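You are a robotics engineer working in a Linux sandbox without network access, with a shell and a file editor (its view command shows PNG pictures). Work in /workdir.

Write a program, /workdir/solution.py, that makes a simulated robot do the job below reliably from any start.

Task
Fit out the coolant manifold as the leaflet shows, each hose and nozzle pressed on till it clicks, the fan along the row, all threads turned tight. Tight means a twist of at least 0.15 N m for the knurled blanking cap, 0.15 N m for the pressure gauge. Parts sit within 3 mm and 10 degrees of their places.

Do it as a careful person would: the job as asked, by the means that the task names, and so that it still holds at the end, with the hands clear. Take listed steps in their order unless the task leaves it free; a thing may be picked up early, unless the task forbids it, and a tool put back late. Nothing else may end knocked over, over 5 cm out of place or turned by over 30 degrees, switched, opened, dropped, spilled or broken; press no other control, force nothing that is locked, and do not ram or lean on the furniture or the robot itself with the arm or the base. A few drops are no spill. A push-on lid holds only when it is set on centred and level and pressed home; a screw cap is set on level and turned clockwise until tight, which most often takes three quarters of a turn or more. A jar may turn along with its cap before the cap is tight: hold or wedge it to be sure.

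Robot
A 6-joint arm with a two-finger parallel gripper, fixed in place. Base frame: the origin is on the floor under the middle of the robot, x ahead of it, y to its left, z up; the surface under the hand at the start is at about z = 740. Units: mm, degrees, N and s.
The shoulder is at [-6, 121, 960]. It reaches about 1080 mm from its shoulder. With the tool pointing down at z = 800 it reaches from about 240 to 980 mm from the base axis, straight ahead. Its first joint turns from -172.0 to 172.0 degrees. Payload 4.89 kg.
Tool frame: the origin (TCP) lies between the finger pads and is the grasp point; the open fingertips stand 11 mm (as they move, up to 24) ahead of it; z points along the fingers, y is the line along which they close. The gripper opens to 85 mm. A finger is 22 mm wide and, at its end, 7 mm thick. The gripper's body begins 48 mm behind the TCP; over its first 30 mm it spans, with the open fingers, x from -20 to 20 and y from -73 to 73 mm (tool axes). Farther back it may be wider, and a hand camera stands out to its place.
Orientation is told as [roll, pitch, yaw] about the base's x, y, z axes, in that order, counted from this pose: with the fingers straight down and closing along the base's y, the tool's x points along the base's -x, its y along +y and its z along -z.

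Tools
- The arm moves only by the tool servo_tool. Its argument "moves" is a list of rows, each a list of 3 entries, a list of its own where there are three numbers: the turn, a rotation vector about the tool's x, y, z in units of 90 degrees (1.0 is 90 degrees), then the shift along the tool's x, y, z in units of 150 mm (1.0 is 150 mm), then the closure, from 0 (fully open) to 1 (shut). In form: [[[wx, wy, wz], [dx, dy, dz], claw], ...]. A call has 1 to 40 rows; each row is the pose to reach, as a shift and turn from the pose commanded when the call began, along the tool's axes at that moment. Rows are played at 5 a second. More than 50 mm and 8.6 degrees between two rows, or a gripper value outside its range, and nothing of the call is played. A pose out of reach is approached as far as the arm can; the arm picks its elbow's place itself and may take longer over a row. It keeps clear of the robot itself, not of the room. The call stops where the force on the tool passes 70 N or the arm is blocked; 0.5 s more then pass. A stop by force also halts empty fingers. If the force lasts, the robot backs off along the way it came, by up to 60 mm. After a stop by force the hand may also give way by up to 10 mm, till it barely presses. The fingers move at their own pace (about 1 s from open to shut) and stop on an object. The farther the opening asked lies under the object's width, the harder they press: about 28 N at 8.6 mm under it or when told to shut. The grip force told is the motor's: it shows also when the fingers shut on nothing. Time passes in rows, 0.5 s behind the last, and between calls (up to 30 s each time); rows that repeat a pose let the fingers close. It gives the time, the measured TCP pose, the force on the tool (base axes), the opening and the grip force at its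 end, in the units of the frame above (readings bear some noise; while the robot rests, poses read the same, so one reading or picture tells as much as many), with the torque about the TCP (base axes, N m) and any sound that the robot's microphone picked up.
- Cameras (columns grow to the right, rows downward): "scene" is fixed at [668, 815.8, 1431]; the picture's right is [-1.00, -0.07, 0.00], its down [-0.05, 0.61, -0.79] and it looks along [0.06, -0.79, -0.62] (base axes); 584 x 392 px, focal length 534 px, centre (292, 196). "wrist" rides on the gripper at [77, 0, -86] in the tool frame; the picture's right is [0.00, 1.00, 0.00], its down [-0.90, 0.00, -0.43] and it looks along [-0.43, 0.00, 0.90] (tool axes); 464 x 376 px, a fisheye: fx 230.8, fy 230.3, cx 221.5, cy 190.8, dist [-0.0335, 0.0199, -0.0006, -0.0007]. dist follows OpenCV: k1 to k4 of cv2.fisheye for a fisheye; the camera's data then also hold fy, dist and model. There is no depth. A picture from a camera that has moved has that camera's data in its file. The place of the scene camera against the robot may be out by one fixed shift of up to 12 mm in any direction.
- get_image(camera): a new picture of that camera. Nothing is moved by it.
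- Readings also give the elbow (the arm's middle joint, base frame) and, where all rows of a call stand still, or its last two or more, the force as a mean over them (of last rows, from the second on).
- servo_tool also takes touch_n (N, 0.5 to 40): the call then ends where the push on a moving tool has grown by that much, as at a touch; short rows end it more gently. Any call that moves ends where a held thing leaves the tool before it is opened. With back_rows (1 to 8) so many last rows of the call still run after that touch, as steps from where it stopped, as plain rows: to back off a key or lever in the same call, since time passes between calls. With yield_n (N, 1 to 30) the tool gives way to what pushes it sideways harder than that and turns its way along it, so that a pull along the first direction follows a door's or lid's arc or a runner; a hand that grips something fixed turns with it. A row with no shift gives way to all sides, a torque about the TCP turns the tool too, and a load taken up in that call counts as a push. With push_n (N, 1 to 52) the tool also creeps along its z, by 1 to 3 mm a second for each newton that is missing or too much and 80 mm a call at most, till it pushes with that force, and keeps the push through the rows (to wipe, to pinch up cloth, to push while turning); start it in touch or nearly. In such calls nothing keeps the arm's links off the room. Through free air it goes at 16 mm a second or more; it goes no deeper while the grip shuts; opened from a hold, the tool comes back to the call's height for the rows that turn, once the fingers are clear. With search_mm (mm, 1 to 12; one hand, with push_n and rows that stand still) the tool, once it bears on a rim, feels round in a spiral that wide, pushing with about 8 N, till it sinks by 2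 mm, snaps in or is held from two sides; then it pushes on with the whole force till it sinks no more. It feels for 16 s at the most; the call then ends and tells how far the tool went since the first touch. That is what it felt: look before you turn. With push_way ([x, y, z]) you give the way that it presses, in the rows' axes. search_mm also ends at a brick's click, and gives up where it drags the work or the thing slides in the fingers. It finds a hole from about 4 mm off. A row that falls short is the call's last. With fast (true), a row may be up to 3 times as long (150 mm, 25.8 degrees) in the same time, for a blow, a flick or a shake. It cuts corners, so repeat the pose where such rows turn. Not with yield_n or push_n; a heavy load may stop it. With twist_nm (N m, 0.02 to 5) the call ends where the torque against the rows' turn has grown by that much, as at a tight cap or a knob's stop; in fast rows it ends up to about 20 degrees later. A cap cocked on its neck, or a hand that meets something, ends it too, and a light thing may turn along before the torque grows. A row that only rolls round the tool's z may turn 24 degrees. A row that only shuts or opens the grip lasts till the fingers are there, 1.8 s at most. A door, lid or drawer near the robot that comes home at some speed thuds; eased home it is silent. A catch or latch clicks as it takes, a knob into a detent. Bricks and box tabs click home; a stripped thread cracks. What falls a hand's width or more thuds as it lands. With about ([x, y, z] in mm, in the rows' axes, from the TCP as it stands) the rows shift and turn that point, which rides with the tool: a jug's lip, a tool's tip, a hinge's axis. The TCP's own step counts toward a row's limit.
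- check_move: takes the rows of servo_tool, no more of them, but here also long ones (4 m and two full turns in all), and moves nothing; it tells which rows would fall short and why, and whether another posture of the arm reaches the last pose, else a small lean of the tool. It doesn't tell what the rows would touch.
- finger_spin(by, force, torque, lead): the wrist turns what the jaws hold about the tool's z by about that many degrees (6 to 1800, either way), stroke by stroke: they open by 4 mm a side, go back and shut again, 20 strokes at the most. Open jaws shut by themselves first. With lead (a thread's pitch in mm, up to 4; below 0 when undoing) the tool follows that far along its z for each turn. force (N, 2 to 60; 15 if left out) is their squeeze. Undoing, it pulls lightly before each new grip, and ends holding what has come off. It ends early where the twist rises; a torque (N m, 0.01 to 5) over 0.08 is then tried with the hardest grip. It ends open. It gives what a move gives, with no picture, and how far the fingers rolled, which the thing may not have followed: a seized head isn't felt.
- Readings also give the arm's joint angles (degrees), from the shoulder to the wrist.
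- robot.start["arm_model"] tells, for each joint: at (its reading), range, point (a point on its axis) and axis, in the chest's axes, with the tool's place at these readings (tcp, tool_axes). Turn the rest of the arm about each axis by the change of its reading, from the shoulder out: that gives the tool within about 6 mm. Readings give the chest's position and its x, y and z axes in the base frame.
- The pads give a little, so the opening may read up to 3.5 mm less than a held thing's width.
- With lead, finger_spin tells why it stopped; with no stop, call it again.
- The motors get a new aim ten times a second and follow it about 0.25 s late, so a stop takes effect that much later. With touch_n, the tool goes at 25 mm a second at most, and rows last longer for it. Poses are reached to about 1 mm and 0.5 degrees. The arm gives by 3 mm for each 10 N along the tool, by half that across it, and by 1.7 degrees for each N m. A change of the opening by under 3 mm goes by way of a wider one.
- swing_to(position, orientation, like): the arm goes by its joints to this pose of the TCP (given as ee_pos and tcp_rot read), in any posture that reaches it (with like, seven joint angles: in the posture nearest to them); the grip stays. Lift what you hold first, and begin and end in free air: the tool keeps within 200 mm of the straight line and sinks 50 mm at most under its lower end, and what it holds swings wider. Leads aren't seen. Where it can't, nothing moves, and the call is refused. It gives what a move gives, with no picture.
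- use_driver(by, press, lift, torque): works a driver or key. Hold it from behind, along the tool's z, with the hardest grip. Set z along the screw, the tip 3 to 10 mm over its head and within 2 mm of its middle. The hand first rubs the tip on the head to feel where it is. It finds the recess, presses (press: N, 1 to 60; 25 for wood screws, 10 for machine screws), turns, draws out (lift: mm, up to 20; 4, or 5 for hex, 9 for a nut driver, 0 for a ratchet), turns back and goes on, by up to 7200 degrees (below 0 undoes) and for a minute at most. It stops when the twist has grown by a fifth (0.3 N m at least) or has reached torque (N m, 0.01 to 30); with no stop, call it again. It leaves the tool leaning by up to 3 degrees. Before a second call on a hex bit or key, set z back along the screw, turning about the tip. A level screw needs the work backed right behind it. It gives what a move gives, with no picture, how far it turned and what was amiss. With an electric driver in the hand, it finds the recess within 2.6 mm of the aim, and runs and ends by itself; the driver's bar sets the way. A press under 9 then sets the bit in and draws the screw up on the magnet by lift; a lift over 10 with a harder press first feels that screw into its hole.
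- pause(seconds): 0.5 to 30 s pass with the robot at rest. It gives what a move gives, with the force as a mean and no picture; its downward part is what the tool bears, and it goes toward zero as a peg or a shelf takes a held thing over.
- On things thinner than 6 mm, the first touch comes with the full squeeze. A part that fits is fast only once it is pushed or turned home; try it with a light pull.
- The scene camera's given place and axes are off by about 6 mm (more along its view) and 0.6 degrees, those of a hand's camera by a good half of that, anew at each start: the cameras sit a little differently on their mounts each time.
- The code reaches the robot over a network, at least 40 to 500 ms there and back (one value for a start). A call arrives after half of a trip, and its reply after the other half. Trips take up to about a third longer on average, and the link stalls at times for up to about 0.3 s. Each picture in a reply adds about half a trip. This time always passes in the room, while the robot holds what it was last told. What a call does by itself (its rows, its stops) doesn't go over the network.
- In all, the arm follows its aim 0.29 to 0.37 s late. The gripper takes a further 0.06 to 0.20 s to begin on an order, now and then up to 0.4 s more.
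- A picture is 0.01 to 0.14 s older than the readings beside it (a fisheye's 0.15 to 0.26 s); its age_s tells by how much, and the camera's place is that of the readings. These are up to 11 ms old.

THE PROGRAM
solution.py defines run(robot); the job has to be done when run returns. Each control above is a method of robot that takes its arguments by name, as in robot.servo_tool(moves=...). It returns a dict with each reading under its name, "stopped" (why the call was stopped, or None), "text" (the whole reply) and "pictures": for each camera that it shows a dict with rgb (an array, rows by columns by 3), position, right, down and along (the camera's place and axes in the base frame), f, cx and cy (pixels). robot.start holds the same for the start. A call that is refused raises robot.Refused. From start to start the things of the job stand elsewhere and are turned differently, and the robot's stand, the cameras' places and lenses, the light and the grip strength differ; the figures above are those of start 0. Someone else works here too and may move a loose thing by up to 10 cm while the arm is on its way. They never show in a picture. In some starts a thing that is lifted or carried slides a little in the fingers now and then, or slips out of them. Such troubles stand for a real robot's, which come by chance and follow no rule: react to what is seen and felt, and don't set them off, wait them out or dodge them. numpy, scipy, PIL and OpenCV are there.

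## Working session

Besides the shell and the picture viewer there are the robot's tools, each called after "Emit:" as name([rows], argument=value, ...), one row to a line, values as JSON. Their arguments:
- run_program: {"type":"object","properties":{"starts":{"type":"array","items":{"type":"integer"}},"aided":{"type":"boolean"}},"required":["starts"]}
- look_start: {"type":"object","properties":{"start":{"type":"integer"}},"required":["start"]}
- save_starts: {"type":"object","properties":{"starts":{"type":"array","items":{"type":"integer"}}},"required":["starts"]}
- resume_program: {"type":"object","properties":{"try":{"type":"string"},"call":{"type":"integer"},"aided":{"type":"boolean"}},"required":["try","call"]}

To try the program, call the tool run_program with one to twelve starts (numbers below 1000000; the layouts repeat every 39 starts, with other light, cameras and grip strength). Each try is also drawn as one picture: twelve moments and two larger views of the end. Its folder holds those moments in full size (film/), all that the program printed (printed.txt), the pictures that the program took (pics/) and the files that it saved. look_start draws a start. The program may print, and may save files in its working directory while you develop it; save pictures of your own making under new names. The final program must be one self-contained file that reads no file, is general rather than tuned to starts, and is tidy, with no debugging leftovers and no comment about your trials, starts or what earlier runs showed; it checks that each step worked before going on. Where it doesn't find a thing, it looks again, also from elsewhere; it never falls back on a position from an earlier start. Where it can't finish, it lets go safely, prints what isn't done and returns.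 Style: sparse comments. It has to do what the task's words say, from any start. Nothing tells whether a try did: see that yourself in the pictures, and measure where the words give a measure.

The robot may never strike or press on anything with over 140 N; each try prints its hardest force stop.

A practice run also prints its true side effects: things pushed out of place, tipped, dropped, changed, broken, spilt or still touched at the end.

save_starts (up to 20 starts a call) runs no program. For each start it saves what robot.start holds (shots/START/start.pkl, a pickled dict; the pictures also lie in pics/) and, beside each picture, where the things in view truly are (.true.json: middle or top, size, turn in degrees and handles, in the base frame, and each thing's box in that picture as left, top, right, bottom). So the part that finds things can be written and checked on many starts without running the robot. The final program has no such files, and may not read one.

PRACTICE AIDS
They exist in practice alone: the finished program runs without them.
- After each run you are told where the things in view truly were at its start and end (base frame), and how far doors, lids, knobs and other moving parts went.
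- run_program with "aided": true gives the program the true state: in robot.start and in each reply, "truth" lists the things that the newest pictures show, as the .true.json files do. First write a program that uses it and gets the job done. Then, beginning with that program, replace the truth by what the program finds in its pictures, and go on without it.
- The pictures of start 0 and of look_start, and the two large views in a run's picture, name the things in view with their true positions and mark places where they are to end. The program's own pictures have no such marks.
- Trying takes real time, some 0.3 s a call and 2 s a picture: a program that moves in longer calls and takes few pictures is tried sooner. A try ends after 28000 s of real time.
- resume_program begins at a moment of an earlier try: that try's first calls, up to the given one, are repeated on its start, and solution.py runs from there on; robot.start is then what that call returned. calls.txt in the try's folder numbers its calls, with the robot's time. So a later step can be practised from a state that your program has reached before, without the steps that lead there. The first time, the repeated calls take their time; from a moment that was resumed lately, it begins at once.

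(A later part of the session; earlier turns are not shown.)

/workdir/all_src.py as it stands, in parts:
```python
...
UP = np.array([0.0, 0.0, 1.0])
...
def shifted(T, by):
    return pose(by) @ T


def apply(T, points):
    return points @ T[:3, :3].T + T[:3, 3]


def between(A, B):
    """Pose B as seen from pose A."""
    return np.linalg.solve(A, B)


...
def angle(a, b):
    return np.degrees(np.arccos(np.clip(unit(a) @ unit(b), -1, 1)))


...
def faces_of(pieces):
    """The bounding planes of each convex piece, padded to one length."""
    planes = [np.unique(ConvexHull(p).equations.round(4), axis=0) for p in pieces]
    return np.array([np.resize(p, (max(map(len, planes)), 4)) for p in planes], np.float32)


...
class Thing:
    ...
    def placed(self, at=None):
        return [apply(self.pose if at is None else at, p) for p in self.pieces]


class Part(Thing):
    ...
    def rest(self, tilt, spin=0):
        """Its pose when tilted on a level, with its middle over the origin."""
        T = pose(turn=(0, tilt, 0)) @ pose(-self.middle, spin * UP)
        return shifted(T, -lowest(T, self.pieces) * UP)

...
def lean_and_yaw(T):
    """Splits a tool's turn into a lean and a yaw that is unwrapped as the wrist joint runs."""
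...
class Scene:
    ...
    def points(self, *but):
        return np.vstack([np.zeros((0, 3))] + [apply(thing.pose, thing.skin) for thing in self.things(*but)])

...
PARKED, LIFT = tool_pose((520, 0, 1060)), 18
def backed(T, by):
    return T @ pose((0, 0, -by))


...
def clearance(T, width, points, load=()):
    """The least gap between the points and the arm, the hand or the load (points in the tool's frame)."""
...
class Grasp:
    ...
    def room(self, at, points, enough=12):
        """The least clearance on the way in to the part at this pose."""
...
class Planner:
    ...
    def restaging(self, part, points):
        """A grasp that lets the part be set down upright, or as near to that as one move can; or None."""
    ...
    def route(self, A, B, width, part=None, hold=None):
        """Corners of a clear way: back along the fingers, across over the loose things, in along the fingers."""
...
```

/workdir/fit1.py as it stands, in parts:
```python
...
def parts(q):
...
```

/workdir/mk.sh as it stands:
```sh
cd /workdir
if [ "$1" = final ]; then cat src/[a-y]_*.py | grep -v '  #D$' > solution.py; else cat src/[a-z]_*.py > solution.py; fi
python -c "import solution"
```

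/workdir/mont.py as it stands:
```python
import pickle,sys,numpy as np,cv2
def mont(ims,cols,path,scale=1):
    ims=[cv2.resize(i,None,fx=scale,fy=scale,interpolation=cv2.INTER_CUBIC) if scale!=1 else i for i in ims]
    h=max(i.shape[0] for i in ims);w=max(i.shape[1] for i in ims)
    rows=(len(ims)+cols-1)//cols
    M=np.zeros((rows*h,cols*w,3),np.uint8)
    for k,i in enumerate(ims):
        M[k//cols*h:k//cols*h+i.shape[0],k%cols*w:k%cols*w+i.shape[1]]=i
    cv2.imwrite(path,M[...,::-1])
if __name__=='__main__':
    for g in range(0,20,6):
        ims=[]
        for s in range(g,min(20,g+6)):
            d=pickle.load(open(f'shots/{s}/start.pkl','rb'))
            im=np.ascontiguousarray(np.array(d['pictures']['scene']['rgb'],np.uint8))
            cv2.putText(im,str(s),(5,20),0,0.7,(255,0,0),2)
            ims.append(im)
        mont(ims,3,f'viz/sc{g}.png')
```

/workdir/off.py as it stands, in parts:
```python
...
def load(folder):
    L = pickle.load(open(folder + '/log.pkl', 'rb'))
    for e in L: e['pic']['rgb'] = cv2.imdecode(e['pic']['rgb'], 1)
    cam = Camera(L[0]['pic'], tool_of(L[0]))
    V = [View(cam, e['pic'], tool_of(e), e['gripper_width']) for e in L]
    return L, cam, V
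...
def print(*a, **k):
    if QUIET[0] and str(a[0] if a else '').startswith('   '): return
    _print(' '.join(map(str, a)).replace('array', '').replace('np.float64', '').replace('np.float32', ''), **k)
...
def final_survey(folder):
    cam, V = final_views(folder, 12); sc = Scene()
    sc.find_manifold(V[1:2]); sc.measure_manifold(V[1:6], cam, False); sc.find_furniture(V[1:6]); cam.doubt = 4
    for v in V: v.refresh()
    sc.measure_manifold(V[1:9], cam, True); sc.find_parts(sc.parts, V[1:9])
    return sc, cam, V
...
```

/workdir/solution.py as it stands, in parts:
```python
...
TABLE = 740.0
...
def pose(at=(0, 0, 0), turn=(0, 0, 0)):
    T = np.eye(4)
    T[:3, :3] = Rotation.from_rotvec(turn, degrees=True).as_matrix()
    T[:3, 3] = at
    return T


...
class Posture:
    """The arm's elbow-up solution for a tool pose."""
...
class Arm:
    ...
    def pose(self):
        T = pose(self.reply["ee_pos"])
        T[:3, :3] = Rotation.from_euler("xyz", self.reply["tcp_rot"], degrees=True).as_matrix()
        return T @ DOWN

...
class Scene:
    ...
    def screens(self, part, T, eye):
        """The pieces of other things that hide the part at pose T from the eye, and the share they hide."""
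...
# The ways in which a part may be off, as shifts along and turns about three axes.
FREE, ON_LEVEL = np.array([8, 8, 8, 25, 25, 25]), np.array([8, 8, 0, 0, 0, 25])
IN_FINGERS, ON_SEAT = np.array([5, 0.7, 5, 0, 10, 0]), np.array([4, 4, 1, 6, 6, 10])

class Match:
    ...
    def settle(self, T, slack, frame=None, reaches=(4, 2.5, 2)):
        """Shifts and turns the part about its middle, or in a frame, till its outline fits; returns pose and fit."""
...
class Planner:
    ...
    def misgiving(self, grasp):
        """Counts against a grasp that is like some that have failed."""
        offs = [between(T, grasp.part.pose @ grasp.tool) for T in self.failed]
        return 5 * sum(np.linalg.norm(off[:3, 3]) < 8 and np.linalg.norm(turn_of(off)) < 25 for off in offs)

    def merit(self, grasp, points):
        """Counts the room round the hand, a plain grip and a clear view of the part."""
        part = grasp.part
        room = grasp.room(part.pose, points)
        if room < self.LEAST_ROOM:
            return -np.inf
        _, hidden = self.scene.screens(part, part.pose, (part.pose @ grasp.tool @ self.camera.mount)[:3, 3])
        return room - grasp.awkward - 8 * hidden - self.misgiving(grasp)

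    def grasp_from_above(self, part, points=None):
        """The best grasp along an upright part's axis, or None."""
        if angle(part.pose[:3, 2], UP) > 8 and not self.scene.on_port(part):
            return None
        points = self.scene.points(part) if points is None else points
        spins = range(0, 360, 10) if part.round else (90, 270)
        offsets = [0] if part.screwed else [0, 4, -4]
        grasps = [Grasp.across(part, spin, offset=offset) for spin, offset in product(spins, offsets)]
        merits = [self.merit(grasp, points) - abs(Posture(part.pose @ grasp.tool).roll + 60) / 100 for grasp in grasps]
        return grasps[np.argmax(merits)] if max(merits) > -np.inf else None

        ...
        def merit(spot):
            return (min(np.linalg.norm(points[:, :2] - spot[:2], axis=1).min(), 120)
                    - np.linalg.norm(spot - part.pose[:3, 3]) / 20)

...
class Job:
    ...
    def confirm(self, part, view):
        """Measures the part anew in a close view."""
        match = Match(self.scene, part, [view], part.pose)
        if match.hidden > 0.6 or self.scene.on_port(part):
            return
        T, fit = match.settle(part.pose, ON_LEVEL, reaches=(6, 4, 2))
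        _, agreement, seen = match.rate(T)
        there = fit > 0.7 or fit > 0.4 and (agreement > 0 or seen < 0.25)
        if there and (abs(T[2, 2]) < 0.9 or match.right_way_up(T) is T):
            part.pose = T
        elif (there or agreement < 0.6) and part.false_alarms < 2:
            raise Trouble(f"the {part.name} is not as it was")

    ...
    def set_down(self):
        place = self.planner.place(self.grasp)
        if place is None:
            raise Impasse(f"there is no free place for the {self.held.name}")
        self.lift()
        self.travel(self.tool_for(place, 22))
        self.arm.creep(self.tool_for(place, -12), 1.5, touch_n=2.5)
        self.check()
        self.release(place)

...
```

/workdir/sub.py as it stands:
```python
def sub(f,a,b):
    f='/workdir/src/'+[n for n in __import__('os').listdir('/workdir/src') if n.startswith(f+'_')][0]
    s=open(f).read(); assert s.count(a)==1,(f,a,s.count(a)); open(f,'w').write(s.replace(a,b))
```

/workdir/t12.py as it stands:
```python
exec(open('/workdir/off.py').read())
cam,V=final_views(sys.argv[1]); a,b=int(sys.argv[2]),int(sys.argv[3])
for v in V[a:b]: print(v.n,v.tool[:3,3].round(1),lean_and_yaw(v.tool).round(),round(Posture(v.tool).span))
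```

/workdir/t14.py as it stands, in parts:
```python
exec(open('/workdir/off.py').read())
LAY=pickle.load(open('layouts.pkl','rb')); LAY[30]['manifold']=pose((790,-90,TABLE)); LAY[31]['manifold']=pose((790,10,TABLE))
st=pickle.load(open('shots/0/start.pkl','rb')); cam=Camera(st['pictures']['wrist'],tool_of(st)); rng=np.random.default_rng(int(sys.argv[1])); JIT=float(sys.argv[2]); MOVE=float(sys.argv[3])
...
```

```bash
cd /workdir && cat > ed.py <<'EOF'
from sub import sub
sub('f','''        T, fit = match.settle(part.pose, ON_LEVEL, reaches=(6, 4, 2))
''','''        slack = ON_END if part.round and abs(part.pose[2, 2]) > 0.9 else ON_LEVEL
        T, fit = match.settle(part.pose, slack, reaches=(6, 4, 2))
''')
sub('d','''FREE, ON_LEVEL = np.array([8, 8, 8, 25, 25, 25]), np.array([8, 8, 0, 0, 0, 25])
''','''FREE, ON_LEVEL, ON_END = np.array([8, 8, 8, 25, 25, 25]), np.array([8, 8, 0, 0, 0, 25]), np.array([8, 8, 0, 0, 0, 0])
''')
sub('f','''        place = self.planner.place(self.grasp)
''','''        self.grasp.tool = np.linalg.inv(self.hold)
        place = self.planner.place(self.grasp)
''')
sub('e','''        """Counts the room round the hand, a plain grip and a clear view of the part."""
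        part = grasp.part
''','''        """Counts the room round the hand, a plain grip, an easy wrist and a clear view of the part."""
        part, T = grasp.part, grasp.part.pose @ grasp.tool
''')
sub('e','''        _, hidden = self.scene.screens(part, part.pose, (part.pose @ grasp.tool @ self.camera.mount)[:3, 3])
        return room - grasp.awkward - 8 * hidden - self.misgiving(grasp)
''','''        _, hidden = self.scene.screens(part, part.pose, (T @ self.camera.mount)[:3, 3])
        return room - grasp.awkward - abs(Posture(T).roll + 60) / 100 - 8 * hidden - self.misgiving(grasp)
''')
sub('e','''        merits = [self.merit(grasp, points) - abs(Posture(part.pose @ grasp.tool).roll + 60) / 100 for grasp in grasps]
''','''        merits = [self.merit(grasp, points) for grasp in grasps]
''')
import pickle
exec(open('/workdir/off.py').read())
LAY=pickle.load(open('layouts.pkl','rb')); LAY[30]['manifold']=pose((790,-190,TABLE)); LAY[31]['manifold']=pose((790,-90,TABLE)); pickle.dump(LAY,open('layouts.pkl','wb'))
EOF
python ed.py; sh mk.sh final; awk 'length>120' solution.py; export OMP_NUM_THREADS=1; (timeout 560 python -u mock.py 6 0.3 > /tmp/a.txt 2>&1;  timeout 300 python -u mock.py 7 0.4 >> /tmp/a.txt 2>&1 ) & timeout 560 python -u t14.py 6 1.5 0.2 '[3,10,13,17,20,21,23,25,28,29,30,31,34,36]' > /tmp/b.txt 2>&1; cat /tmp/a.txt | sed -E 's/ +COLLISION[^/]*\///g' | cut -c1-1800; cat /tmp/b.txt | cut -c1-260
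```

```text
restaging two-link hose tilt 0 tool 15 w 23 to 0 /   (slid) / the pressure gauge slid in the fingers /   (slid) /   (moved) right blanking cap / no longer in its place: left blanking cap /   (moved) three-link hose /   (moved) three-link hose / no longer in its place: three-link hose /   (slid) / the three-link hose slid in the fingers /   (slid) / the three-link hose stands crooked /   (dropped) [907. -28. 778.] 0 / the four-link hose left the fingers /   (moved) four-link hose / no longer in its place: four-link hose /   (slid) / the four-link hose slid in the fingers /   (slid) /   (slid) / the four-link hose did not click / the wide nozzle slid in the fingers /   (dropped) [561.   0. 750.] 100 / the wide nozzle left the fingers / restaging wide nozzle tilt 100 tool 45 w 24 to 0 /   (moved) wide nozzle /   (dropped) [778.  38. 782.] 0 / the wide nozzle left the fingers /   (moved) bell nozzle /   (moved) bell nozzle /   (moved) bell nozzle / Not done: wide nozzle, bell nozzle, fine nozzle / TRUE LEFT ['wide nozzle', 'bell nozzle', 'fine nozzle'] 581 104 / 
restaging wide nozzle tilt 0 tool 15 w 24 to 0 /   (slid) /   (dropped) [927.  90. 752.] 90 / the left blanking cap left the fingers / restaging fine nozzle tilt 0 tool 0 w 23 to 0 /   (moved) fine nozzle / no longer in its place: fine nozzle / restaging left blanking cap tilt 90 tool 0 w 24 to 90 /   (slid) / restaging left blanking cap tilt 90 tool 45 w 24 to 0 / the right blanking cap jammed on its stud /   (slid) /   (slid) / the right blanking cap slid in the fingers /   (dropped) [549. 176. 748.] 0 / the right blanking cap left the fingers /   (moved) left blanking cap / no longer in its place: right blanking cap /   (moved) left blanking cap / no longer in its place: right blanking cap /   (slid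) / the right blanking cap slid in the fingers /   (moved) bell nozzle / no longer in its place: bell nozzle /   (slid) /   (slid) / the three-link hose slid in the fingers /   (dropped) [723. -97. 770.] 0 / the three-link hose left the fingers / the four-link hose did not click /   (dropped) [783. -99. 804.] 0 / the four-link hose left the fingers /   (dropped) [ 860. -115.  762.] 0 / the two-link hose left the fingers / the fan nozzle did not click / the wide nozzle stands crooked / the wide nozzle stands crooked / The manifold is fitted out. / TRUE LEFT [] 599 104 / 
3 21 s seat room 8.9 ['r:five-link t15 w23 r12']
10 32 s seat room 10.1 ['r:left t0 w24 r3', 'r:five-link t15 w23 r12', 'r:wide t0 w24 r5']
13 16 s seat room 8.9 []
17 20 s seat room 8.9 ['r:right t0 w24 r3', 'r:wide t15 w24 r12']
20 19 s seat room 10.0 ['r:left t35 w24 r12', 'r:fan t15 w23 r12']
21 26 s seat room 8.9 ['r:four-link t0 w23 r12', 'r:four-link t45 w23 r12', 'r:wide t15 w24 r12', 'r:fine t15 w23 r12']
23 27 s seat room 8.9 ['r:pressure t15 w39 r12', 'r:four-link t25 w23 r12', 'r:fan t25 w23 r12']
25 27 s seat room 10.0 ['r:five-link t15 w23 r12', 'r:three-link t15 w23 r12']
28 22 s seat room 8.9 ['r:three-link t30 w23 r4', 'r:three-link t45 w23 r12']
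29 38 s seat room 10.0 ['r:two-link t15 w23 r9', 'r:two-link t45 w23 r12', 'r:wide t15 w24 r12', 'way', 'r:four-link t0 w23 r11']
30 42 s seat room 8.9 ['r:left t25 w24 r12', 'r:two-link t0 w21 r4', 'r:fine t15 w23 r12', 'way', 'r:four-link t0 w23 r12']
31 23 s seat room 10.1 ['r:four-link t0 w22 r12']
34 32 s seat room 10.1 ['r:three-link t15 w23 r12', 'r:fan t25 w29 r5', 'r:wide t0 w24 r5', 'r:fine t15 w23 r12']
36 68 s seat room 10.0 ['r:pressure t35 w40 r12', 'r:wide t15 w24 r12', 'r:bell t15 w31 r12', 'r:left(for fine) t0 w24 r12', 'e:fine t0 w22 r6', 'r:right t15 w24 r12']
```

Emit:
run_program(starts=[166,167,176,177,178,184,185,190,191,192,193,194])

```text
start 166: the program ran to its end; ended at 1254 s after 427 calls; force stops 0; side effects: none; picture: runs/026_start166/film.png
truly, at the start (base frame, mm): three-link hose middle [647.0, 33.0, 770.0], turned 120.0 degrees; wide nozzle middle [857.0, -90.0, 755.0], turned 125.0 degrees; five-link hose middle [978.0, 144.0, 798.0], turned -67.0 degrees; fan nozzle middle [649.0, -23.0, 760.0], turned -99.0 degrees; two-link hose middle [663.0, 215.0, 762.0], turned 64.0 degrees; fine nozzle middle [894.0, -322.0, 762.0], turned -55.0 degrees; four-link hose middle [810.0, 305.0, 778.0], turned 91.0 degrees; bell nozzle middle [600.0, -147.0, 756.0], turned 120.0 degrees; knurled blanking cap middle [599.0, 112.0, 747.0], turned 101.0 degrees; knurled blanking cap middle [725.0, -36.0, 747.0], turned 101.0 degrees; pressure gauge middle [952.0, 0.0, 754.0], turned 145.0 degrees
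truly, at the end (base frame, mm): three-link hose middle [820.0, 41.0, 804.0], turned 133.0 degrees; wide nozzle middle [820.0, 41.0, 838.0], turned -177.0 degrees; five-link hose middle [820.0, -13.0, 820.0], turned -80.0 degrees; fan nozzle middle [820.0, -13.0, 874.0], turned -91.0 degrees; two-link hose middle [820.0, -67.0, 796.0], turned 67.0 degrees; fine nozzle middle [820.0, -67.0, 828.0], turned 4.0 degrees; four-link hose middle [820.0, -121.0, 812.0], turned 89.0 degrees; bell nozzle middle [820.0, -121.0, 855.0], turned 150.0 degrees; knurled blanking cap middle [758.0, -115.0, 782.0], turned 104.0 degrees; knurled blanking cap middle [758.0, 35.0, 782.0], turned 153.0 degrees; pressure gauge middle [758.0, -40.0, 789.0], turned -153.0 degrees
the five-link hose left the fingers
the pressure gauge did not go on its stud
the left blanking cap slid in the fingers
the two-link hose slid in the fingers
the two-link hose slid in the fingers
The manifold is fitted out.

start 167: the program ran to its end; ended at 1011 s after 313 calls; force stops 0; side effects: none; picture: runs/026_start167/film.png
truly, at the start (base frame, mm): three-link hose middle [723.0, 181.0, 770.0], turned -118.0 degrees; wide nozzle middle [878.0, -218.0, 755.0], turned -8.0 degrees; five-link hose middle [873.0, 188.0, 798.0], turned -89.0 degrees; fan nozzle middle [691.0, -2.0, 760.0], turned 165.0 degrees; two-link hose middle [935.0, 193.0, 762.0], turned 30.0 degrees; fine nozzle middle [780.0, -201.0, 762.0], turned 175.0 degrees; four-link hose middle [744.0, 320.0, 778.0], turned -116.0 degrees; bell nozzle middle [916.0, -322.0, 756.0], turned 146.0 degrees; knurled blanking cap middle [678.0, 210.0, 747.0], turned -176.0 degrees; knurled blanking cap middle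 [691.0, 109.0, 747.0], turned 62.0 degrees; pressure gauge middle [761.0, -123.0, 754.0], turned 152.0 degrees
truly, at the end (base frame, mm): three-link hose middle [820.0, 91.0, 804.0], turned -111.0 degrees; wide nozzle middle [820.0, 91.0, 838.0], turned 43.0 degrees; five-link hose middle [820.0, 37.0, 820.0], turned -73.0 degrees; fan nozzle middle [820.0, 37.0, 874.0], turned -90.0 degrees; two-link hose middle [820.0, -17.0, 796.0], turned 75.0 degrees; fine nozzle middle [820.0, -17.0, 828.0], turned -127.0 degrees; four-link hose middle [820.0, -71.0, 812.0], turned -70.0 degrees; bell nozzle middle [820.0, -71.0, 855.0], turned 166.0 degrees; knurled blanking cap middle [758.0, -65.0, 782.0], turned 126.0 degrees; knurled blanking cap middle [758.0, 85.0, 782.0], turned 86.0 degrees; pressure gauge middle [758.0, 10.0, 789.0], turned 150.0 degrees
the left blanking cap did not go on its stud
The manifold is fitted out.

start 176: the program ran to its end; ended at 1132 s after 348 calls; force stops 0; side effects: none; picture: runs/026_start176/film.png
truly, at the start (base frame, mm): three-link hose middle [864.0, 129.0, 770.0], turned -82.0 degrees; wide nozzle middle [700.0, -109.0, 755.0], turned -73.0 degrees; five-link hose middle [845.0, -27.0, 798.0], turned -88.0 degrees; fan nozzle middle [921.0, -366.0, 760.0], turned -75.0 degrees; two-link hose middle [908.0, -237.0, 762.0], turned 106.0 degrees; fine nozzle middle [756.0, -354.0, 762.0], turned 50.0 degrees; four-link hose middle [870.0, -142.0, 778.0], turned 39.0 degrees; bell nozzle middle [764.0, -458.0, 756.0], turned -93.0 degrees; knurled blanking cap middle [509.0, -108.0, 747.0], turned 133.0 degrees; knurled blanking cap middle [1004.0, -456.0, 747.0], turned -127.0 degrees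; pressure gauge middle [716.0, -206.0, 754.0], turned 91.0 degrees
truly, at the end (base frame, mm): three-link hose middle [820.0, -109.0, 804.0], turned -73.0 degrees; wide nozzle middle [820.0, -109.0, 838.0], turned -15.0 degrees; five-link hose middle [820.0, -163.0, 820.0], turned -77.0 degrees; fan nozzle middle [820.0, -163.0, 874.0], turned -90.0 degrees; two-link hose middle [820.0, -217.0, 796.0], turned 127.0 degrees; fine nozzle middle [820.0, -217.0, 828.0], turned 119.0 degrees; four-link hose middle [820.0, -271.0, 812.0], turned 109.0 degrees; bell nozzle middle [820.0, -271.0, 855.0], turned -28.0 degrees; knurled blanking cap middle [758.0, -115.0, 782.0], turned -176.0 degrees; knurled blanking cap middle [758.0, -265.0, 782.0], turned -97.0 degrees; pressure gauge middle [758.0, -190.0, 789.0], turned 144.0 degrees; hose holder middle [814.0, 2.0, 751.0], turned -88.0 degrees
no longer in its place: left blanking cap
no longer in its place: wide nozzle
no longer in its place: wide nozzle
The manifold is fitted out.

start 177: the program ran to its end; ended at 1190 s after 396 calls; force stops 0; side effects: none; picture: runs/026_start177/film.png
truly, at the start (base frame, mm): three-link hose middle [666.0, 26.0, 770.0], turned -13.0 degrees; wide nozzle middle [1009.0, 48.0, 755.0], turned 115.0 degrees; five-link hose middle [932.0, 241.0, 798.0], turned -95.0 degrees; fan nozzle middle [705.0, -96.0, 760.0], turned -3.0 degrees; two-link hose middle [719.0, 23.0, 762.0], turned 119.0 degrees; fine nozzle middle [940.0, -319.0, 762.0], turned 150.0 degrees; four-link hose middle [884.0, 370.0, 752.0], turned -6.0 degrees; bell nozzle middle [939.0, 18.0, 756.0], turned -163.0 degrees; knurled blanking cap middle [941.0, 177.0, 747.0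], turned -49.0 degrees; knurled blanking cap middle [858.0, -232.0, 747.0], turned -107.0 degrees; pressure gauge middle [632.0, -101.0, 754.0], turned 170.0 degrees
truly, at the end (base frame, mm): three-link hose middle [870.0, 91.0, 804.0], turned 25.0 degrees; wide nozzle middle [870.0, 91.0, 838.0], turned 140.0 degrees; five-link hose middle [870.0, 37.0, 820.0], turned -29.0 degrees; fan nozzle middle [870.0, 37.0, 874.0], turned 90.0 degrees; two-link hose middle [870.0, -17.0, 796.0], turned 135.0 degrees; fine nozzle middle [870.0, -17.0, 828.0], turned -146.0 degrees; four-link hose middle [870.0, -71.0, 812.0], turned 87.0 degrees; bell nozzle middle [870.0, -71.0, 855.0], turned 160.0 degrees; knurled blanking cap middle [808.0, 85.0, 782.0], turned -28.0 degrees; knurled blanking cap middle [808.0, -65.0, 782.0], turned -80.0 degrees; pressure gauge middle [808.0, 10.0, 789.0], turned -148.0 degrees
no longer in its place: four-link hose
the pressure gauge left the fingers
The manifold is fitted out.

start 178: the program ran to its end; ended at 1023 s after 308 calls; force stops 0; side effects: none; picture: runs/026_start178/film.png
truly, at the start (base frame, mm): three-link hose middle [894.0, 199.0, 770.0], turned -90.0 degrees; wide nozzle middle [627.0, -213.0, 755.0], turned 68.0 degrees; five-link hose middle [960.0, 4.0, 798.0], turned -57.0 degrees; fan nozzle middle [980.0, -398.0, 760.0], turned -44.0 degrees; two-link hose middle [906.0, -200.0, 762.0], turned 0.0 degrees; fine nozzle middle [678.0, -60.0, 762.0], turned -31.0 degrees; four-link hose middle [696.0, 113.0, 778.0], turned 14.0 degrees; bell nozzle middle [875.0, -126.0, 756.0], turned 25.0 degrees; knurled blanking cap middle [713.0, 33.0, 747.0], turned 164.0 degrees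; knurled blanking cap middle [751.0, -328.0, 747.0], turned -55.0 degrees; pressure gauge middle [813.0, -355.0, 754.0], turned -170.0 degrees; hose holder middle [918.0, 13.0, 751.0], turned -57.0 degrees
truly, at the end (base frame, mm): three-link hose middle [820.0, -9.0, 804.0], turned -79.0 degrees; wide nozzle middle [820.0, -9.0, 838.0], turned 143.0 degrees; five-link hose middle [820.0, -63.0, 820.0], turned -25.0 degrees; fan nozzle middle [820.0, -63.0, 874.0], turned 90.0 degrees; two-link hose middle [820.0, -117.0, 796.0], turned 34.0 degrees; fine nozzle middle [820.0, -117.0, 828.0], turned 20.0 degrees; four-link hose middle [820.0, -171.0, 812.0], turned 23.0 degrees; bell nozzle middle [820.0, -171.0, 855.0], turned 77.0 degrees; knurled blanking cap middle [758.0, -15.0, 782.0], turned -107.0 degrees; knurled blanking cap middle [758.0, -165.0, 782.0], turned -17.0 degrees; pressure gauge middle [758.0, -90.0, 789.0], turned -114.0 degrees
The manifold is fitted out.

start 184: the program ran to its end; ended at 1167 s after 367 calls; force stops 0; side effects: none; picture: runs/026_start184/film.png
truly, at the start (base frame, mm): three-link hose middle [833.0, 195.0, 751.0], turned -64.0 degrees; wide nozzle middle [793.0, -283.0, 755.0], turned 172.0 degrees; five-link hose middle [842.0, 265.0, 798.0], turned -92.0 degrees; fan nozzle middle [665.0, -21.0, 760.0], turned 87.0 degrees; two-link hose middle [674.0, 178.0, 762.0], turned 9.0 degrees; fine nozzle middle [677.0, -173.0, 762.0], turned -73.0 degrees; four-link hose middle [908.0, 227.0, 778.0], turned -167.0 degrees; bell nozzle middle [614.0, -103.0, 756.0], turned -24.0 degrees; knurled blanking cap middle [843.0, -170.0, 747.0], turned -81.0 degrees; knurled blanking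 cap middle [712.0, -30.0, 747.0], turned -68.0 degrees; pressure gauge middle [884.0, 93.0, 754.0], turned 171.0 degrees
truly, at the end (base frame, mm): three-link hose middle [820.0, 141.0, 804.0], turned 79.0 degrees; wide nozzle middle [820.0, 141.0, 838.0], turned -131.0 degrees; five-link hose middle [820.0, 87.0, 820.0], turned -68.0 degrees; fan nozzle middle [820.0, 87.0, 874.0], turned 90.0 degrees; two-link hose middle [820.0, 33.0, 796.0], turned 17.0 degrees; fine nozzle middle [820.0, 33.0, 828.0], turned -14.0 degrees; four-link hose middle [820.0, -21.0, 812.0], turned -111.0 degrees; bell nozzle middle [820.0, -21.0, 855.0], turned 22.0 degrees; knurled blanking cap middle [758.0, -15.0, 782.0], turned -63.0 degrees; knurled blanking cap middle [758.0, 135.0, 782.0], turned -22.0 degrees; pressure gauge middle [758.0, 60.0, 789.0], turned -145.0 degrees
there is no clear way for the arm
there is no clear way for the arm
the left blanking cap slid in the fingers
The manifold is fitted out.

start 185: the program ran to its end; ended at 1370 s after 435 calls; force stops 0; side effects: none; picture: runs/026_start185/film.png
truly, at the start (base frame, mm): three-link hose middle [911.0, 260.0, 770.0], turned -117.0 degrees; wide nozzle middle [884.0, -410.0, 755.0], turned 104.0 degrees; five-link hose middle [766.0, 164.0, 798.0], turned -68.0 degrees; fan nozzle middle [957.0, -127.0, 760.0], turned 149.0 degrees; two-link hose middle [708.0, 86.0, 751.0], turned 10.0 degrees; fine nozzle middle [687.0, -181.0, 762.0], turned 165.0 degrees; four-link hose middle [768.0, 63.0, 778.0], turned 53.0 degrees; bell nozzle middle [755.0, -81.0, 756.0], turned -43.0 degrees; knurled blanking cap middle [738.0, -199.0, 747.0], turned 1.0 degrees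; knurled blanking cap middle [694.0, -71.0, 747.0], turned -2.0 degrees; pressure gauge middle [947.0, 23.0, 754.0], turned -56.0 degrees
truly, at the end (base frame, mm): three-link hose middle [870.0, 41.0, 804.0], turned -119.0 degrees; wide nozzle middle [870.0, 41.0, 838.0], turned 164.0 degrees; five-link hose middle [870.0, -13.0, 820.0], turned -49.0 degrees; fan nozzle middle [870.0, -13.0, 874.0], turned 90.0 degrees; two-link hose middle [870.0, -67.0, 796.0], turned -29.0 degrees; fine nozzle middle [870.0, -67.0, 828.0], turned -140.0 degrees; four-link hose middle [870.0, -121.0, 812.0], turned 106.0 degrees; bell nozzle middle [870.0, -121.0, 855.0], turned 30.0 degrees; knurled blanking cap middle [808.0, 35.0, 782.0], turned 42.0 degrees; knurled blanking cap middle [808.0, -115.0, 782.0], turned 27.0 degrees; pressure gauge middle [808.0, -40.0, 789.0], turned -35.0 degrees; hose holder middle [727.0, 181.0, 751.0], turned -68.0 degrees
the four-link hose is not as it was
no longer in its place: wide nozzle
the wide nozzle slid in the fingers
the wide nozzle slid in the fingers
the wide nozzle slid in the fingers
The manifold is fitted out.

start 190: the program ran to its end; ended at 1417 s after 370 calls; force stops 0; side effects: none; picture: runs/026_start190/film.png
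truly, at the start (base frame, mm): three-link hose middle [964.0, 259.0, 770.0], turned 149.0 degrees; wide nozzle middle [773.0, 28.0, 755.0], turned -163.0 degrees; five-link hose middle [890.0, 205.0, 798.0], turned -90.0 degrees; fan nozzle middle [905.0, 56.0, 760.0], turned -127.0 degrees; two-link hose middle [917.0, 154.0, 762.0], turned 35.0 degrees; fine nozzle middle [983.0, -112.0, 762.0], turned 1.0 degrees; four-link hose middle [793.0, 326.0, 778.0], turned -174.0 degrees; bell nozzle middle [645.0, -305.0, 756.0], turned 87.0 degrees; knurled blanking cap middle [745.0, 121.0, 747.0], turned 135.0 degrees; knurled blanking cap middle [752.0, -55.0, 747.0], turned -137.0 degrees; pressure gauge middle [747.0, 254.0, 754.0], turned -49.0 degrees
truly, at the end (base frame, mm): three-link hose middle [870.0, 91.0, 804.0], turned 136.0 degrees; wide nozzle middle [870.0, 91.0, 838.0], turned -112.0 degrees; five-link hose middle [870.0, 37.0, 820.0], turned -71.0 degrees; fan nozzle middle [870.0, 37.0, 874.0], turned -91.0 degrees; two-link hose middle [870.0, -17.0, 796.0], turned 13.0 degrees; fine nozzle middle [870.0, -17.0, 828.0], turned 56.0 degrees; four-link hose middle [870.0, -71.0, 812.0], turned -124.0 degrees; bell nozzle middle [870.0, -71.0, 855.0], turned 165.0 degrees; knurled blanking cap middle [808.0, -65.0, 782.0], turned 173.0 degrees; knurled blanking cap middle [808.0, 85.0, 782.0], turned -83.0 degrees; pressure gauge middle [808.0, 10.0, 789.0], turned -28.0 degrees
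The manifold is fitted out.

start 191: the program ran to its end; ended at 1081 s after 310 calls; force stops 0; side effects: none; picture: runs/026_start191/film.png
truly, at the start (base frame, mm): three-link hose middle [801.0, 323.0, 770.0], turned -174.0 degrees; wide nozzle middle [720.0, -83.0, 755.0], turned -85.0 degrees; five-link hose middle [894.0, 202.0, 798.0], turned -86.0 degrees; fan nozzle middle [657.0, -122.0, 760.0], turned 126.0 degrees; two-link hose middle [909.0, 137.0, 762.0], turned 119.0 degrees; fine nozzle middle [751.0, -144.0, 762.0], turned 91.0 degrees; four-link hose middle [968.0, 50.0, 778.0], turned 60.0 degrees; bell nozzle middle [933.0, -181.0, 756.0], turned 83.0 degrees; knurled blanking cap middle [664.0, 123.0, 747.0], turned 124.0 degrees; knurled blanking cap middle [732.0, 77.0, 747.0], turned -24.0 degrees; pressure gauge middle [960.0, 239.0, 754.0], turned 84.0 degrees
truly, at the end (base frame, mm): three-link hose middle [870.0, 91.0, 804.0], turned -176.0 degrees; wide nozzle middle [870.0, 91.0, 838.0], turned -28.0 degrees; five-link hose middle [870.0, 37.0, 820.0], turned -70.0 degrees; fan nozzle middle [870.0, 37.0, 874.0], turned -91.0 degrees; two-link hose middle [870.0, -17.0, 796.0], turned 165.0 degrees; fine nozzle middle [870.0, -17.0, 828.0], turned 147.0 degrees; four-link hose middle [870.0, -71.0, 812.0], turned 133.0 degrees; bell nozzle middle [870.0, -71.0, 855.0], turned 134.0 degrees; knurled blanking cap middle [808.0, -65.0, 782.0], turned 129.0 degrees; knurled blanking cap middle [808.0, 85.0, 782.0], turned 11.0 degrees; pressure gauge middle [808.0, 10.0, 789.0], turned 95.0 degrees
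The manifold is fitted out.

start 192: the program ran to its end; ended at 1108 s after 370 calls; force stops 0; side effects: none; picture: runs/026_start192/film.png
truly, at the start (base frame, mm): three-link hose middle [775.0, 81.0, 770.0], turned -112.0 degrees; wide nozzle middle [925.0, -409.0, 755.0], turned 147.0 degrees; five-link hose middle [917.0, 131.0, 798.0], turned -74.0 degrees; fan nozzle middle [732.0, -241.0, 760.0], turned -147.0 degrees; two-link hose middle [785.0, -103.0, 762.0], turned 91.0 degrees; fine nozzle middle [866.0, -220.0, 762.0], turned 77.0 degrees; four-link hose middle [709.0, 7.0, 778.0], turned -80.0 degrees; bell nozzle middle [1019.0, -44.0, 756.0], turned -118.0 degrees; knurled blanking cap middle [900.0, -346.0, 747.0], turned -105.0 degrees; knurled blanking cap middle [819.0, -212.0, 747.0], turned 143.0 degrees; pressure gauge middle [1080.0, -116.0, 754.0], turned -61.0 degrees
truly, at the end (base frame, mm): three-link hose middle [920.0, -9.0, 804.0], turned -100.0 degrees; wide nozzle middle [920.0, -9.0, 838.0], turned -154.0 degrees; five-link hose middle [920.0, -63.0, 820.0], turned -56.0 degrees; fan nozzle middle [920.0, -63.0, 874.0], turned -90.0 degrees; two-link hose middle [920.0, -117.0, 796.0], turned 122.0 degrees; fine nozzle middle [920.0, -118.0, 828.0], turned 150.0 degrees; four-link hose middle [920.0, -171.0, 812.0], turned -62.0 degrees; bell nozzle middle [920.0, -171.0, 855.0], turned -105.0 degrees; knurled blanking cap middle [858.0, -165.0, 782.0], turned -89.0 degrees; knurled blanking cap middle [858.0, -15.0, 782.0], turned 171.0 degrees; pressure gauge middle [858.0, -90.0, 789.0], turned -18.0 degrees
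The manifold is fitted out.

start 193: the program ran to its end; ended at 1102 s after 352 calls; force stops 0; side effects: none; picture: runs/026_start193/film.png
truly, at the start (base frame, mm): three-link hose middle [829.0, 247.0, 770.0], turned -129.0 degrees; wide nozzle middle [726.0, -37.0, 755.0], turned -154.0 degrees; five-link hose middle [762.0, 295.0, 798.0], turned -51.0 degrees; fan nozzle middle [609.0, 93.0, 760.0], turned 15.0 degrees; two-link hose middle [838.0, 423.0, 762.0], turned -106.0 degrees; fine nozzle middle [897.0, 75.0, 762.0], turned 109.0 degrees; four-link hose middle [892.0, 418.0, 778.0], turned 48.0 degrees; bell nozzle middle [855.0, -15.0, 756.0], turned 152.0 degrees; knurled blanking cap middle [853.0, 298.0, 747.0], turned 108.0 degrees; knurled blanking cap middle [930.0, 247.0, 747.0], turned 173.0 degrees; pressure gauge middle [863.0, 364.0, 754.0], turned -87.0 degrees; hose holder middle [720.0, 299.0, 751.0], turned -51.0 degrees
truly, at the end (base frame, mm): three-link hose middle [820.0, 191.0, 804.0], turned -124.0 degrees; wide nozzle middle [820.0, 191.0, 838.0], turned -89.0 degrees; five-link hose middle [820.0, 137.0, 820.0], turned -39.0 degrees; fan nozzle middle [820.0, 137.0, 874.0], turned 90.0 degrees; two-link hose middle [820.0, 83.0, 796.0], turned -118.0 degrees; fine nozzle middle [820.0, 83.0, 828.0], turned 113.0 degrees; four-link hose middle [820.0, 29.0, 812.0], turned 117.0 degrees; bell nozzle middle [820.0, 29.0, 855.0], turned -84.0 degrees; knurled blanking cap middle [758.0, 35.0, 782.0], turned 112.0 degrees; knurled blanking cap middle [758.0, 185.0, 782.0], turned -162.0 degrees; pressure gauge middle [758.0, 110.0, 789.0], turned -72.0 degrees
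the four-link hose left the fingers
The manifold is fitted out.

start 194: the program ran to its end; ended at 1042 s after 298 calls; force stops 0; side effects: none; picture: runs/026_start194/film.png
truly, at the start (base frame, mm): three-link hose middle [655.0, 191.0, 770.0], turned 39.0 degrees; wide nozzle middle [711.0, -264.0, 755.0], turned -170.0 degrees; five-link hose middle [839.0, 296.0, 798.0], turned -70.0 degrees; fan nozzle middle [888.0, 29.0, 760.0], turned -133.0 degrees; two-link hose middle [830.0, -65.0, 762.0], turned -34.0 degrees; fine nozzle middle [912.0, -295.0, 762.0], turned 179.0 degrees; four-link hose middle [885.0, 111.0, 778.0], turned 43.0 degrees; bell nozzle middle [786.0, -221.0, 756.0], turned 113.0 degrees; knurled blanking cap middle [943.0, 91.0, 747.0], turned -171.0 degrees; knurled blanking cap middle [710.0, -21.0, 747.0], turned -66.0 degrees; pressure gauge middle [601.0, 61.0, 754.0], turned 32.0 degrees; hose holder middle [801.0, 314.0, 751.0], turned -70.0 degrees
truly, at the end (base frame, mm): three-link hose middle [820.0, 141.0, 804.0], turned 45.0 degrees; wide nozzle middle [820.0, 141.0, 838.0], turned -112.0 degrees; five-link hose middle [820.0, 87.0, 820.0], turned -54.0 degrees; fan nozzle middle [820.0, 87.0, 874.0], turned 90.0 degrees; two-link hose middle [820.0, 33.0, 796.0], turned 130.0 degrees; fine nozzle middle [820.0, 32.0, 828.0], turned -123.0 degrees; four-link hose middle [820.0, -21.0, 812.0], turned 177.0 degrees; bell nozzle middle [820.0, -21.0, 855.0], turned 172.0 degrees; knurled blanking cap middle [758.0, -15.0, 782.0], turned -131.0 degrees; knurled blanking cap middle [758.0, 135.0, 782.0], turned 16.0 degrees; pressure gauge middle [758.0, 60.0, 789.0], turned 82.0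 degrees
no longer in its place: pressure gauge
The manifold is fitted out.
```

```bash
cd /workdir && python - <<'EOF'
import cv2,glob
from mont import mont
ims=[]
for s in (166,167,176,177,178,184,185,190,191,192,193,194):
    f=sorted(glob.glob(f'runs/026_start{s}/pics/*_wrist.png'),key=lambda f:int(f.split('/')[-1].split('_')[0]))[-2]
    im=cv2.resize(cv2.imread(f)[130:300,100:350,::-1],None,fx=1.8,fy=1.8,interpolation=cv2.INTER_CUBIC)[::-1,::-1].copy(); cv2.putText(im,str(s),(5,20),0,.7,(255,0,0),2); ims.append(im)
mont(ims,4,'viz/ends.png')
EOF
```

```text
(no output)
```

View /workdir/viz/ends.png

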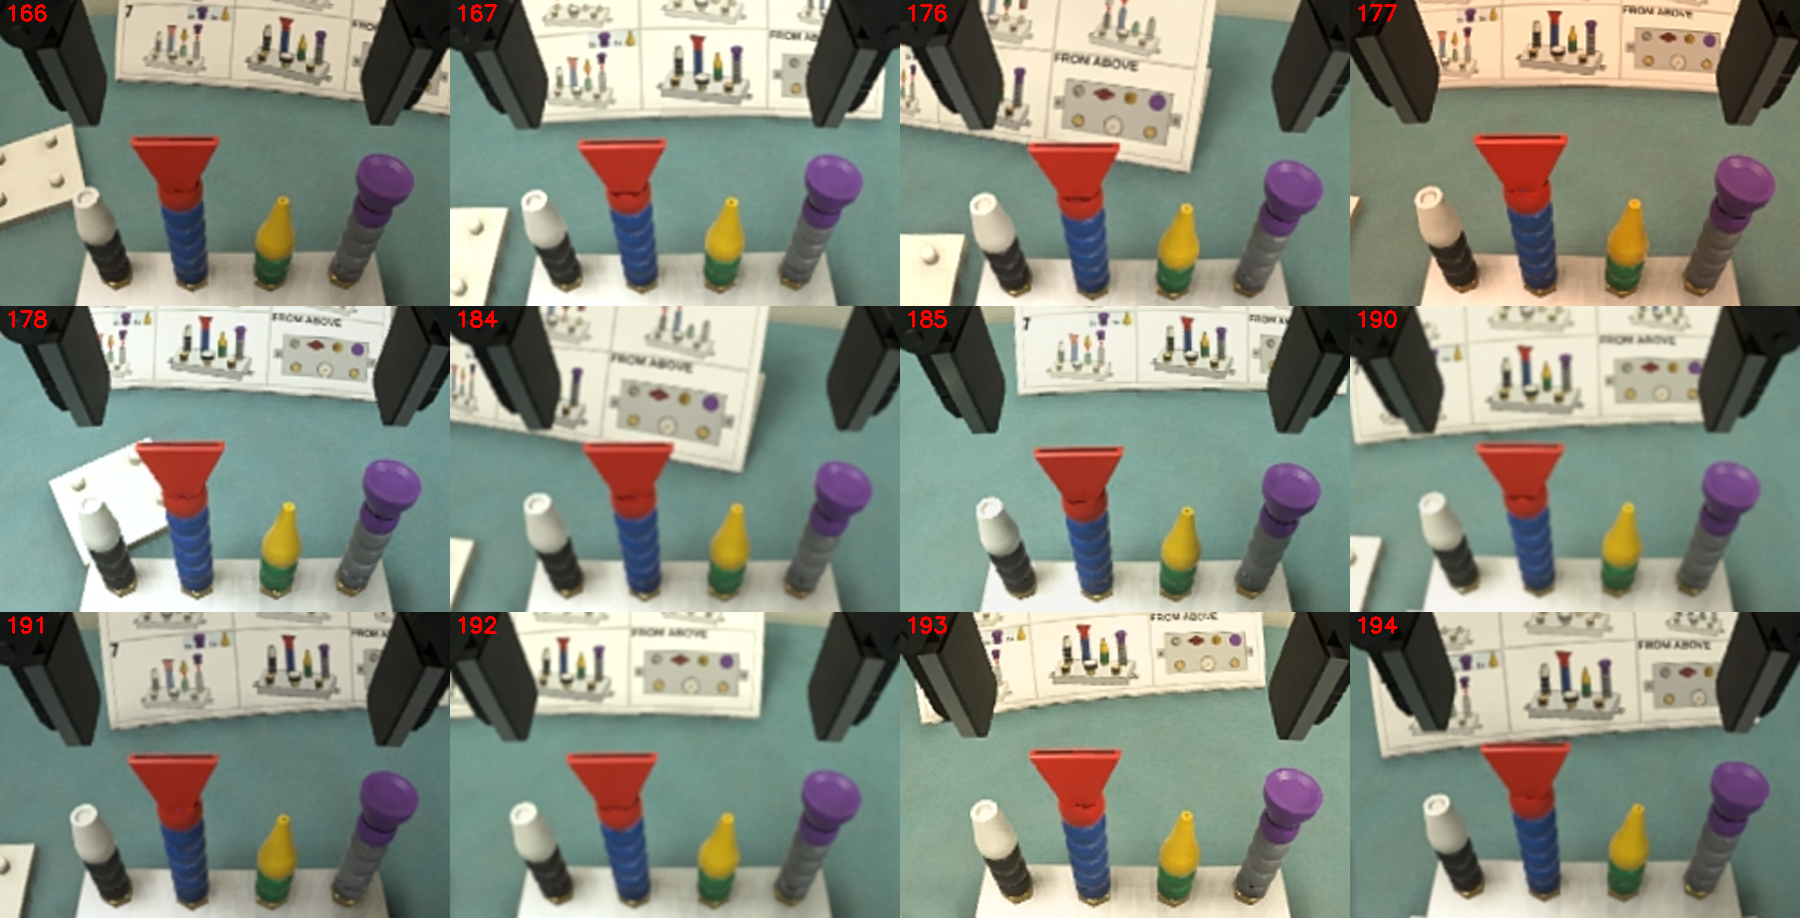

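View /workdir/runs/026_start184/film.png

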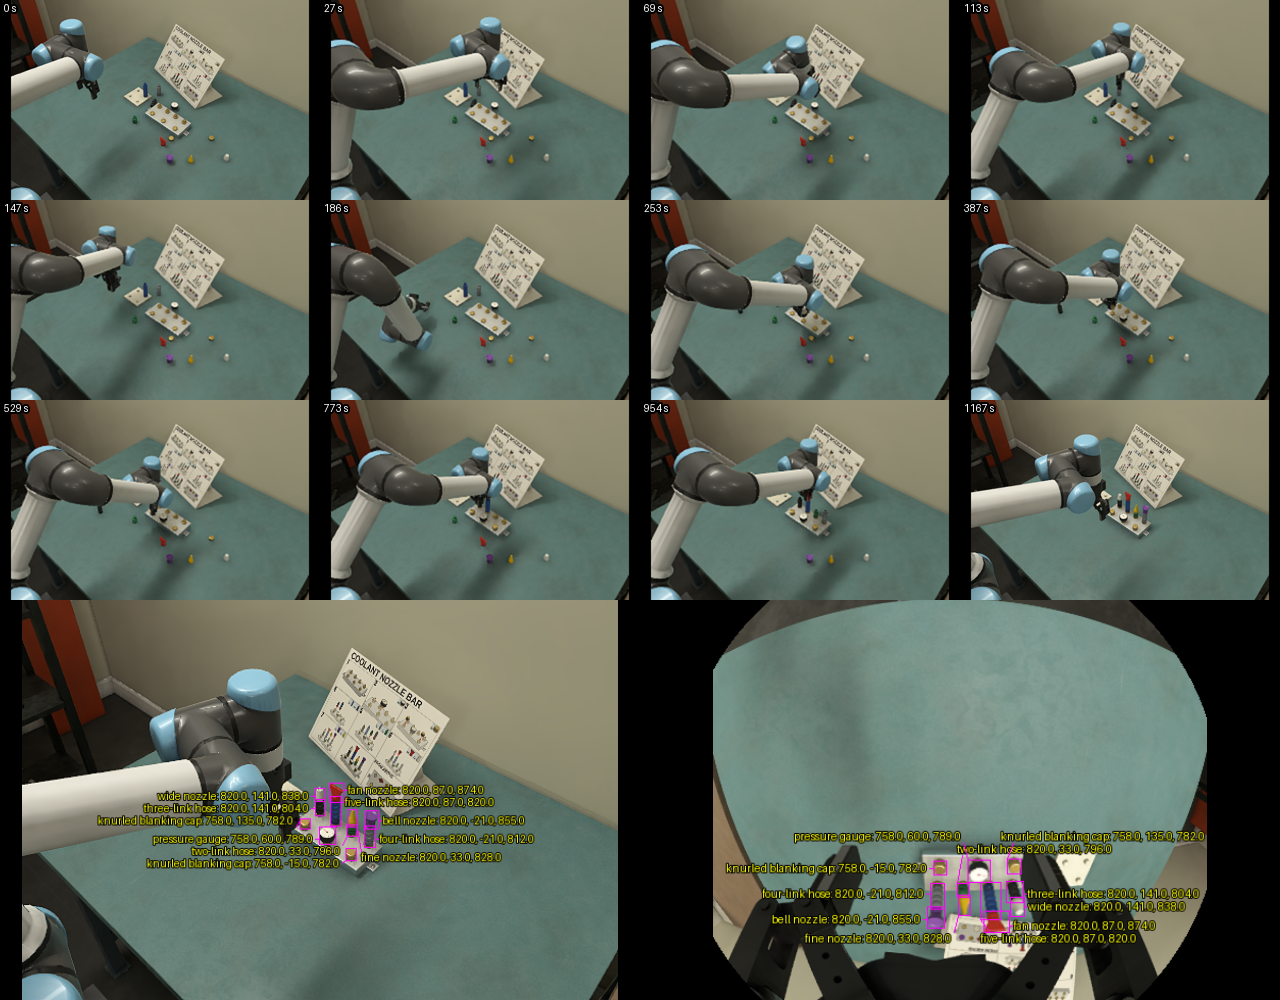

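Emit:
save_starts(starts=[184])

```text
shots/184: start.pkl, pics/000_scene.true.json, pics/000_wrist.true.json
```

```bash
cd /workdir && python t12.py runs/026_start184 9 32 | tr -s ' '; cat > t15.py <<'EOF'
exec(open('/workdir/off.py').read())
sc,cam,V=final_survey('runs/026_start184'); pl=Planner(sc,cam); p=sc.parts[4]
print(p.pose.round(2)); g=pl.restaging(p,sc.points(p)); T=p.pose@g.tool; print(T[:3,3].round(1),lean_and_yaw(T).round(),Posture(T).roll,g.room(p.pose,sc.points(p)),angle(g.rest[:3,2],UP))
rng=np.random.default_rng(0); P0=p.pose; G=g.tool
for i in range(12):
    m=pose(apply(P0,p.middle)); p.pose=m@pose(rng.normal(0,1,3)*(1,1,0),rng.normal(0,2)*UP)@np.linalg.inv(m)@P0 if i else P0
    hold=between(T,p.pose); g.tool=np.linalg.inv(hold); place=pl.place(g); A=shifted(T,LIFT*UP); B=shifted(place@g.tool,22*UP); pts=sc.points(p); load=[faces_of(p.placed(hold))]
    print(i,bool(pl.route(A,B,g.width,p,hold)),B[:3,3].round(),lean_and_yaw(B).round(),round(Posture(B).roll),round(Posture(B).span),[round(clearance(backed(A,d),g.width,pts,load),1) for d in range(0,80,8)])
EOF
python t15.py
```

```text
25 [781.8 61.6 954.9] [ -0. -0. 120.] 656
28 [780.3 59.9 955.3] [ -0. -15. -0.] 587
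31 [780.2 61.6 954.5] [ -0. -0. -120.] 654
34 [839.8 197.8 814.2] [ 7. -13. 26.] 638
38 [849.8 203.4 767.4] [ 7. -13. 26.] 646
50 [835.4 146.7 924.7] [ -0. 0. 123.] 709
52 [760.8 166.8 925. ] [ 0. 0. 13.] 642
55 [805.5 230.5 924.5] [ -0. 0. -97.] 701
57 [839.4 199.6 813.8] [ 6. -13. -153.] 638
61 [849.7 205.6 768.1] [ 6. -13. -153.] 647
75 [706.6 350.7 924.5] [ -0. 0. 139.] 657
77 [627.7 349.3 924. ] [-0. -0. 29.] 590
80 [651.8 423.4 924.4] [ -0. 0. -80.] 650
82 [592.6 333.5 811.6] [ 22. -39. 29.] 369
86 [633.4 356.1 765.4] [ 22. -39. 29.] 425
97 [585.9 407. 924.2] [ -0. 0. -79.] 590
99 [562.7 332.4 924.4] [-0. 0. 31.] 532
101 [641.8 335.8 925.1] [ -0. 0. 141.] 597
104 [884.1 92.6 814.6] [-0. 0. 28.] 726
107 [882.9 92.5 775. ] [-0. 0. 28.] 720
109 [882.8 92.5 774.6] [-0. 0. 28.] 720
113 [758.2 58.6 842.7] [-0. 0. 80.] 602
125 [780. 62.6 954.5] [ -0. -0. -120.] 654
[[ 0.0000e+00 -4.4000e-01  9.0000e-01  8.0653e+02]
 [ 0.0000e+00  9.0000e-01  4.4000e-01  1.8260e+02]
 [-1.0000e+00  0.0000e+00  0.0000e+00  7.5170e+02]
 [ 0.0000e+00  0.0000e+00  0.0000e+00  1.0000e+00]]
[850.  203.9 768.3] [  7. -13.  26.] -21.962095817421663 4.4192543 89.99999999999999
0 True [628. 346. 790.] [ -11.   10. -131.] 154 621 [(3.0), (5.9), (9.5), (11.9), (14.4), (17.4), (21.0), (22.6), (24.9), (25.8)]
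1 False [622. 357. 790.] [ -2.  15. 189.] -170 621 [(2.7), (5.7), (9.5), (11.9), (14.4), (17.4), (21.0), (22.6), (24.9), (25.8)]
2 True [621. 358. 790.] [ -2.  15. 187.] -168 620 [(2.5), (5.5), (9.5), (11.9), (14.4), (17.4), (21.0), (22.6), (24.9), (25.8)]
3 True [628. 345. 790.] [ -11.   10. -131.] 154 621 [(1.8), (5.0), (9.5), (11.9), (14.4), (17.4), (21.0), (22.6), (24.9), (25.8)]
4 True [626. 345. 790.] [ -12.    9. -129.] 152 619 [(3.7), (6.1), (9.5), (11.9), (14.4), (17.4), (21.0), (22.6), (24.9), (25.8)]
5 True [621. 357. 790.] [ -2.  15. 187.] -168 620 [(1.8), (4.9), (9.5), (11.9), (14.4), (17.4), (21.0), (22.6), (24.9), (25.8)]
6 True [622. 358. 790.] [ -2.  15. 189.] -169 622 [(4.0), (6.6), (9.5), (11.9), (14.4), (17.4), (21.0), (22.6), (24.9), (25.8)]
7 True [629. 346. 790.] [ -12.    9. -129.] 152 622 [(3.8), (6.5), (9.5), (11.9), (14.4), (17.4), (21.0), (22.6), (24.9), (25.8)]
8 True [628. 346. 790.] [ -11.   10. -130.] 153 621 [(3.5), (6.2), (9.5), (11.9), (14.4), (17.4), (21.0), (22.6), (24.9), (25.8)]
9 True [622. 358. 790.] [ -2.  15. 189.] -169 621 [(3.2), (6.0), (9.5), (11.9), (14.4), (17.4), (21.0), (22.6), (24.9), (25.8)]
10 True [621. 358. 790.] [ -2.  15. 186.] -167 619 [(2.0), (4.7), (9.5), (11.9), (14.4), (17.4), (21.0), (22.6), (24.9), (25.8)]
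11 True [621. 359. 790.] [ -2.  15. 188.] -168 621 [(4.0), (6.5), (9.5), (11.9), (14.4), (17.4), (21.0), (22.6), (24.9), (25.8)]
```

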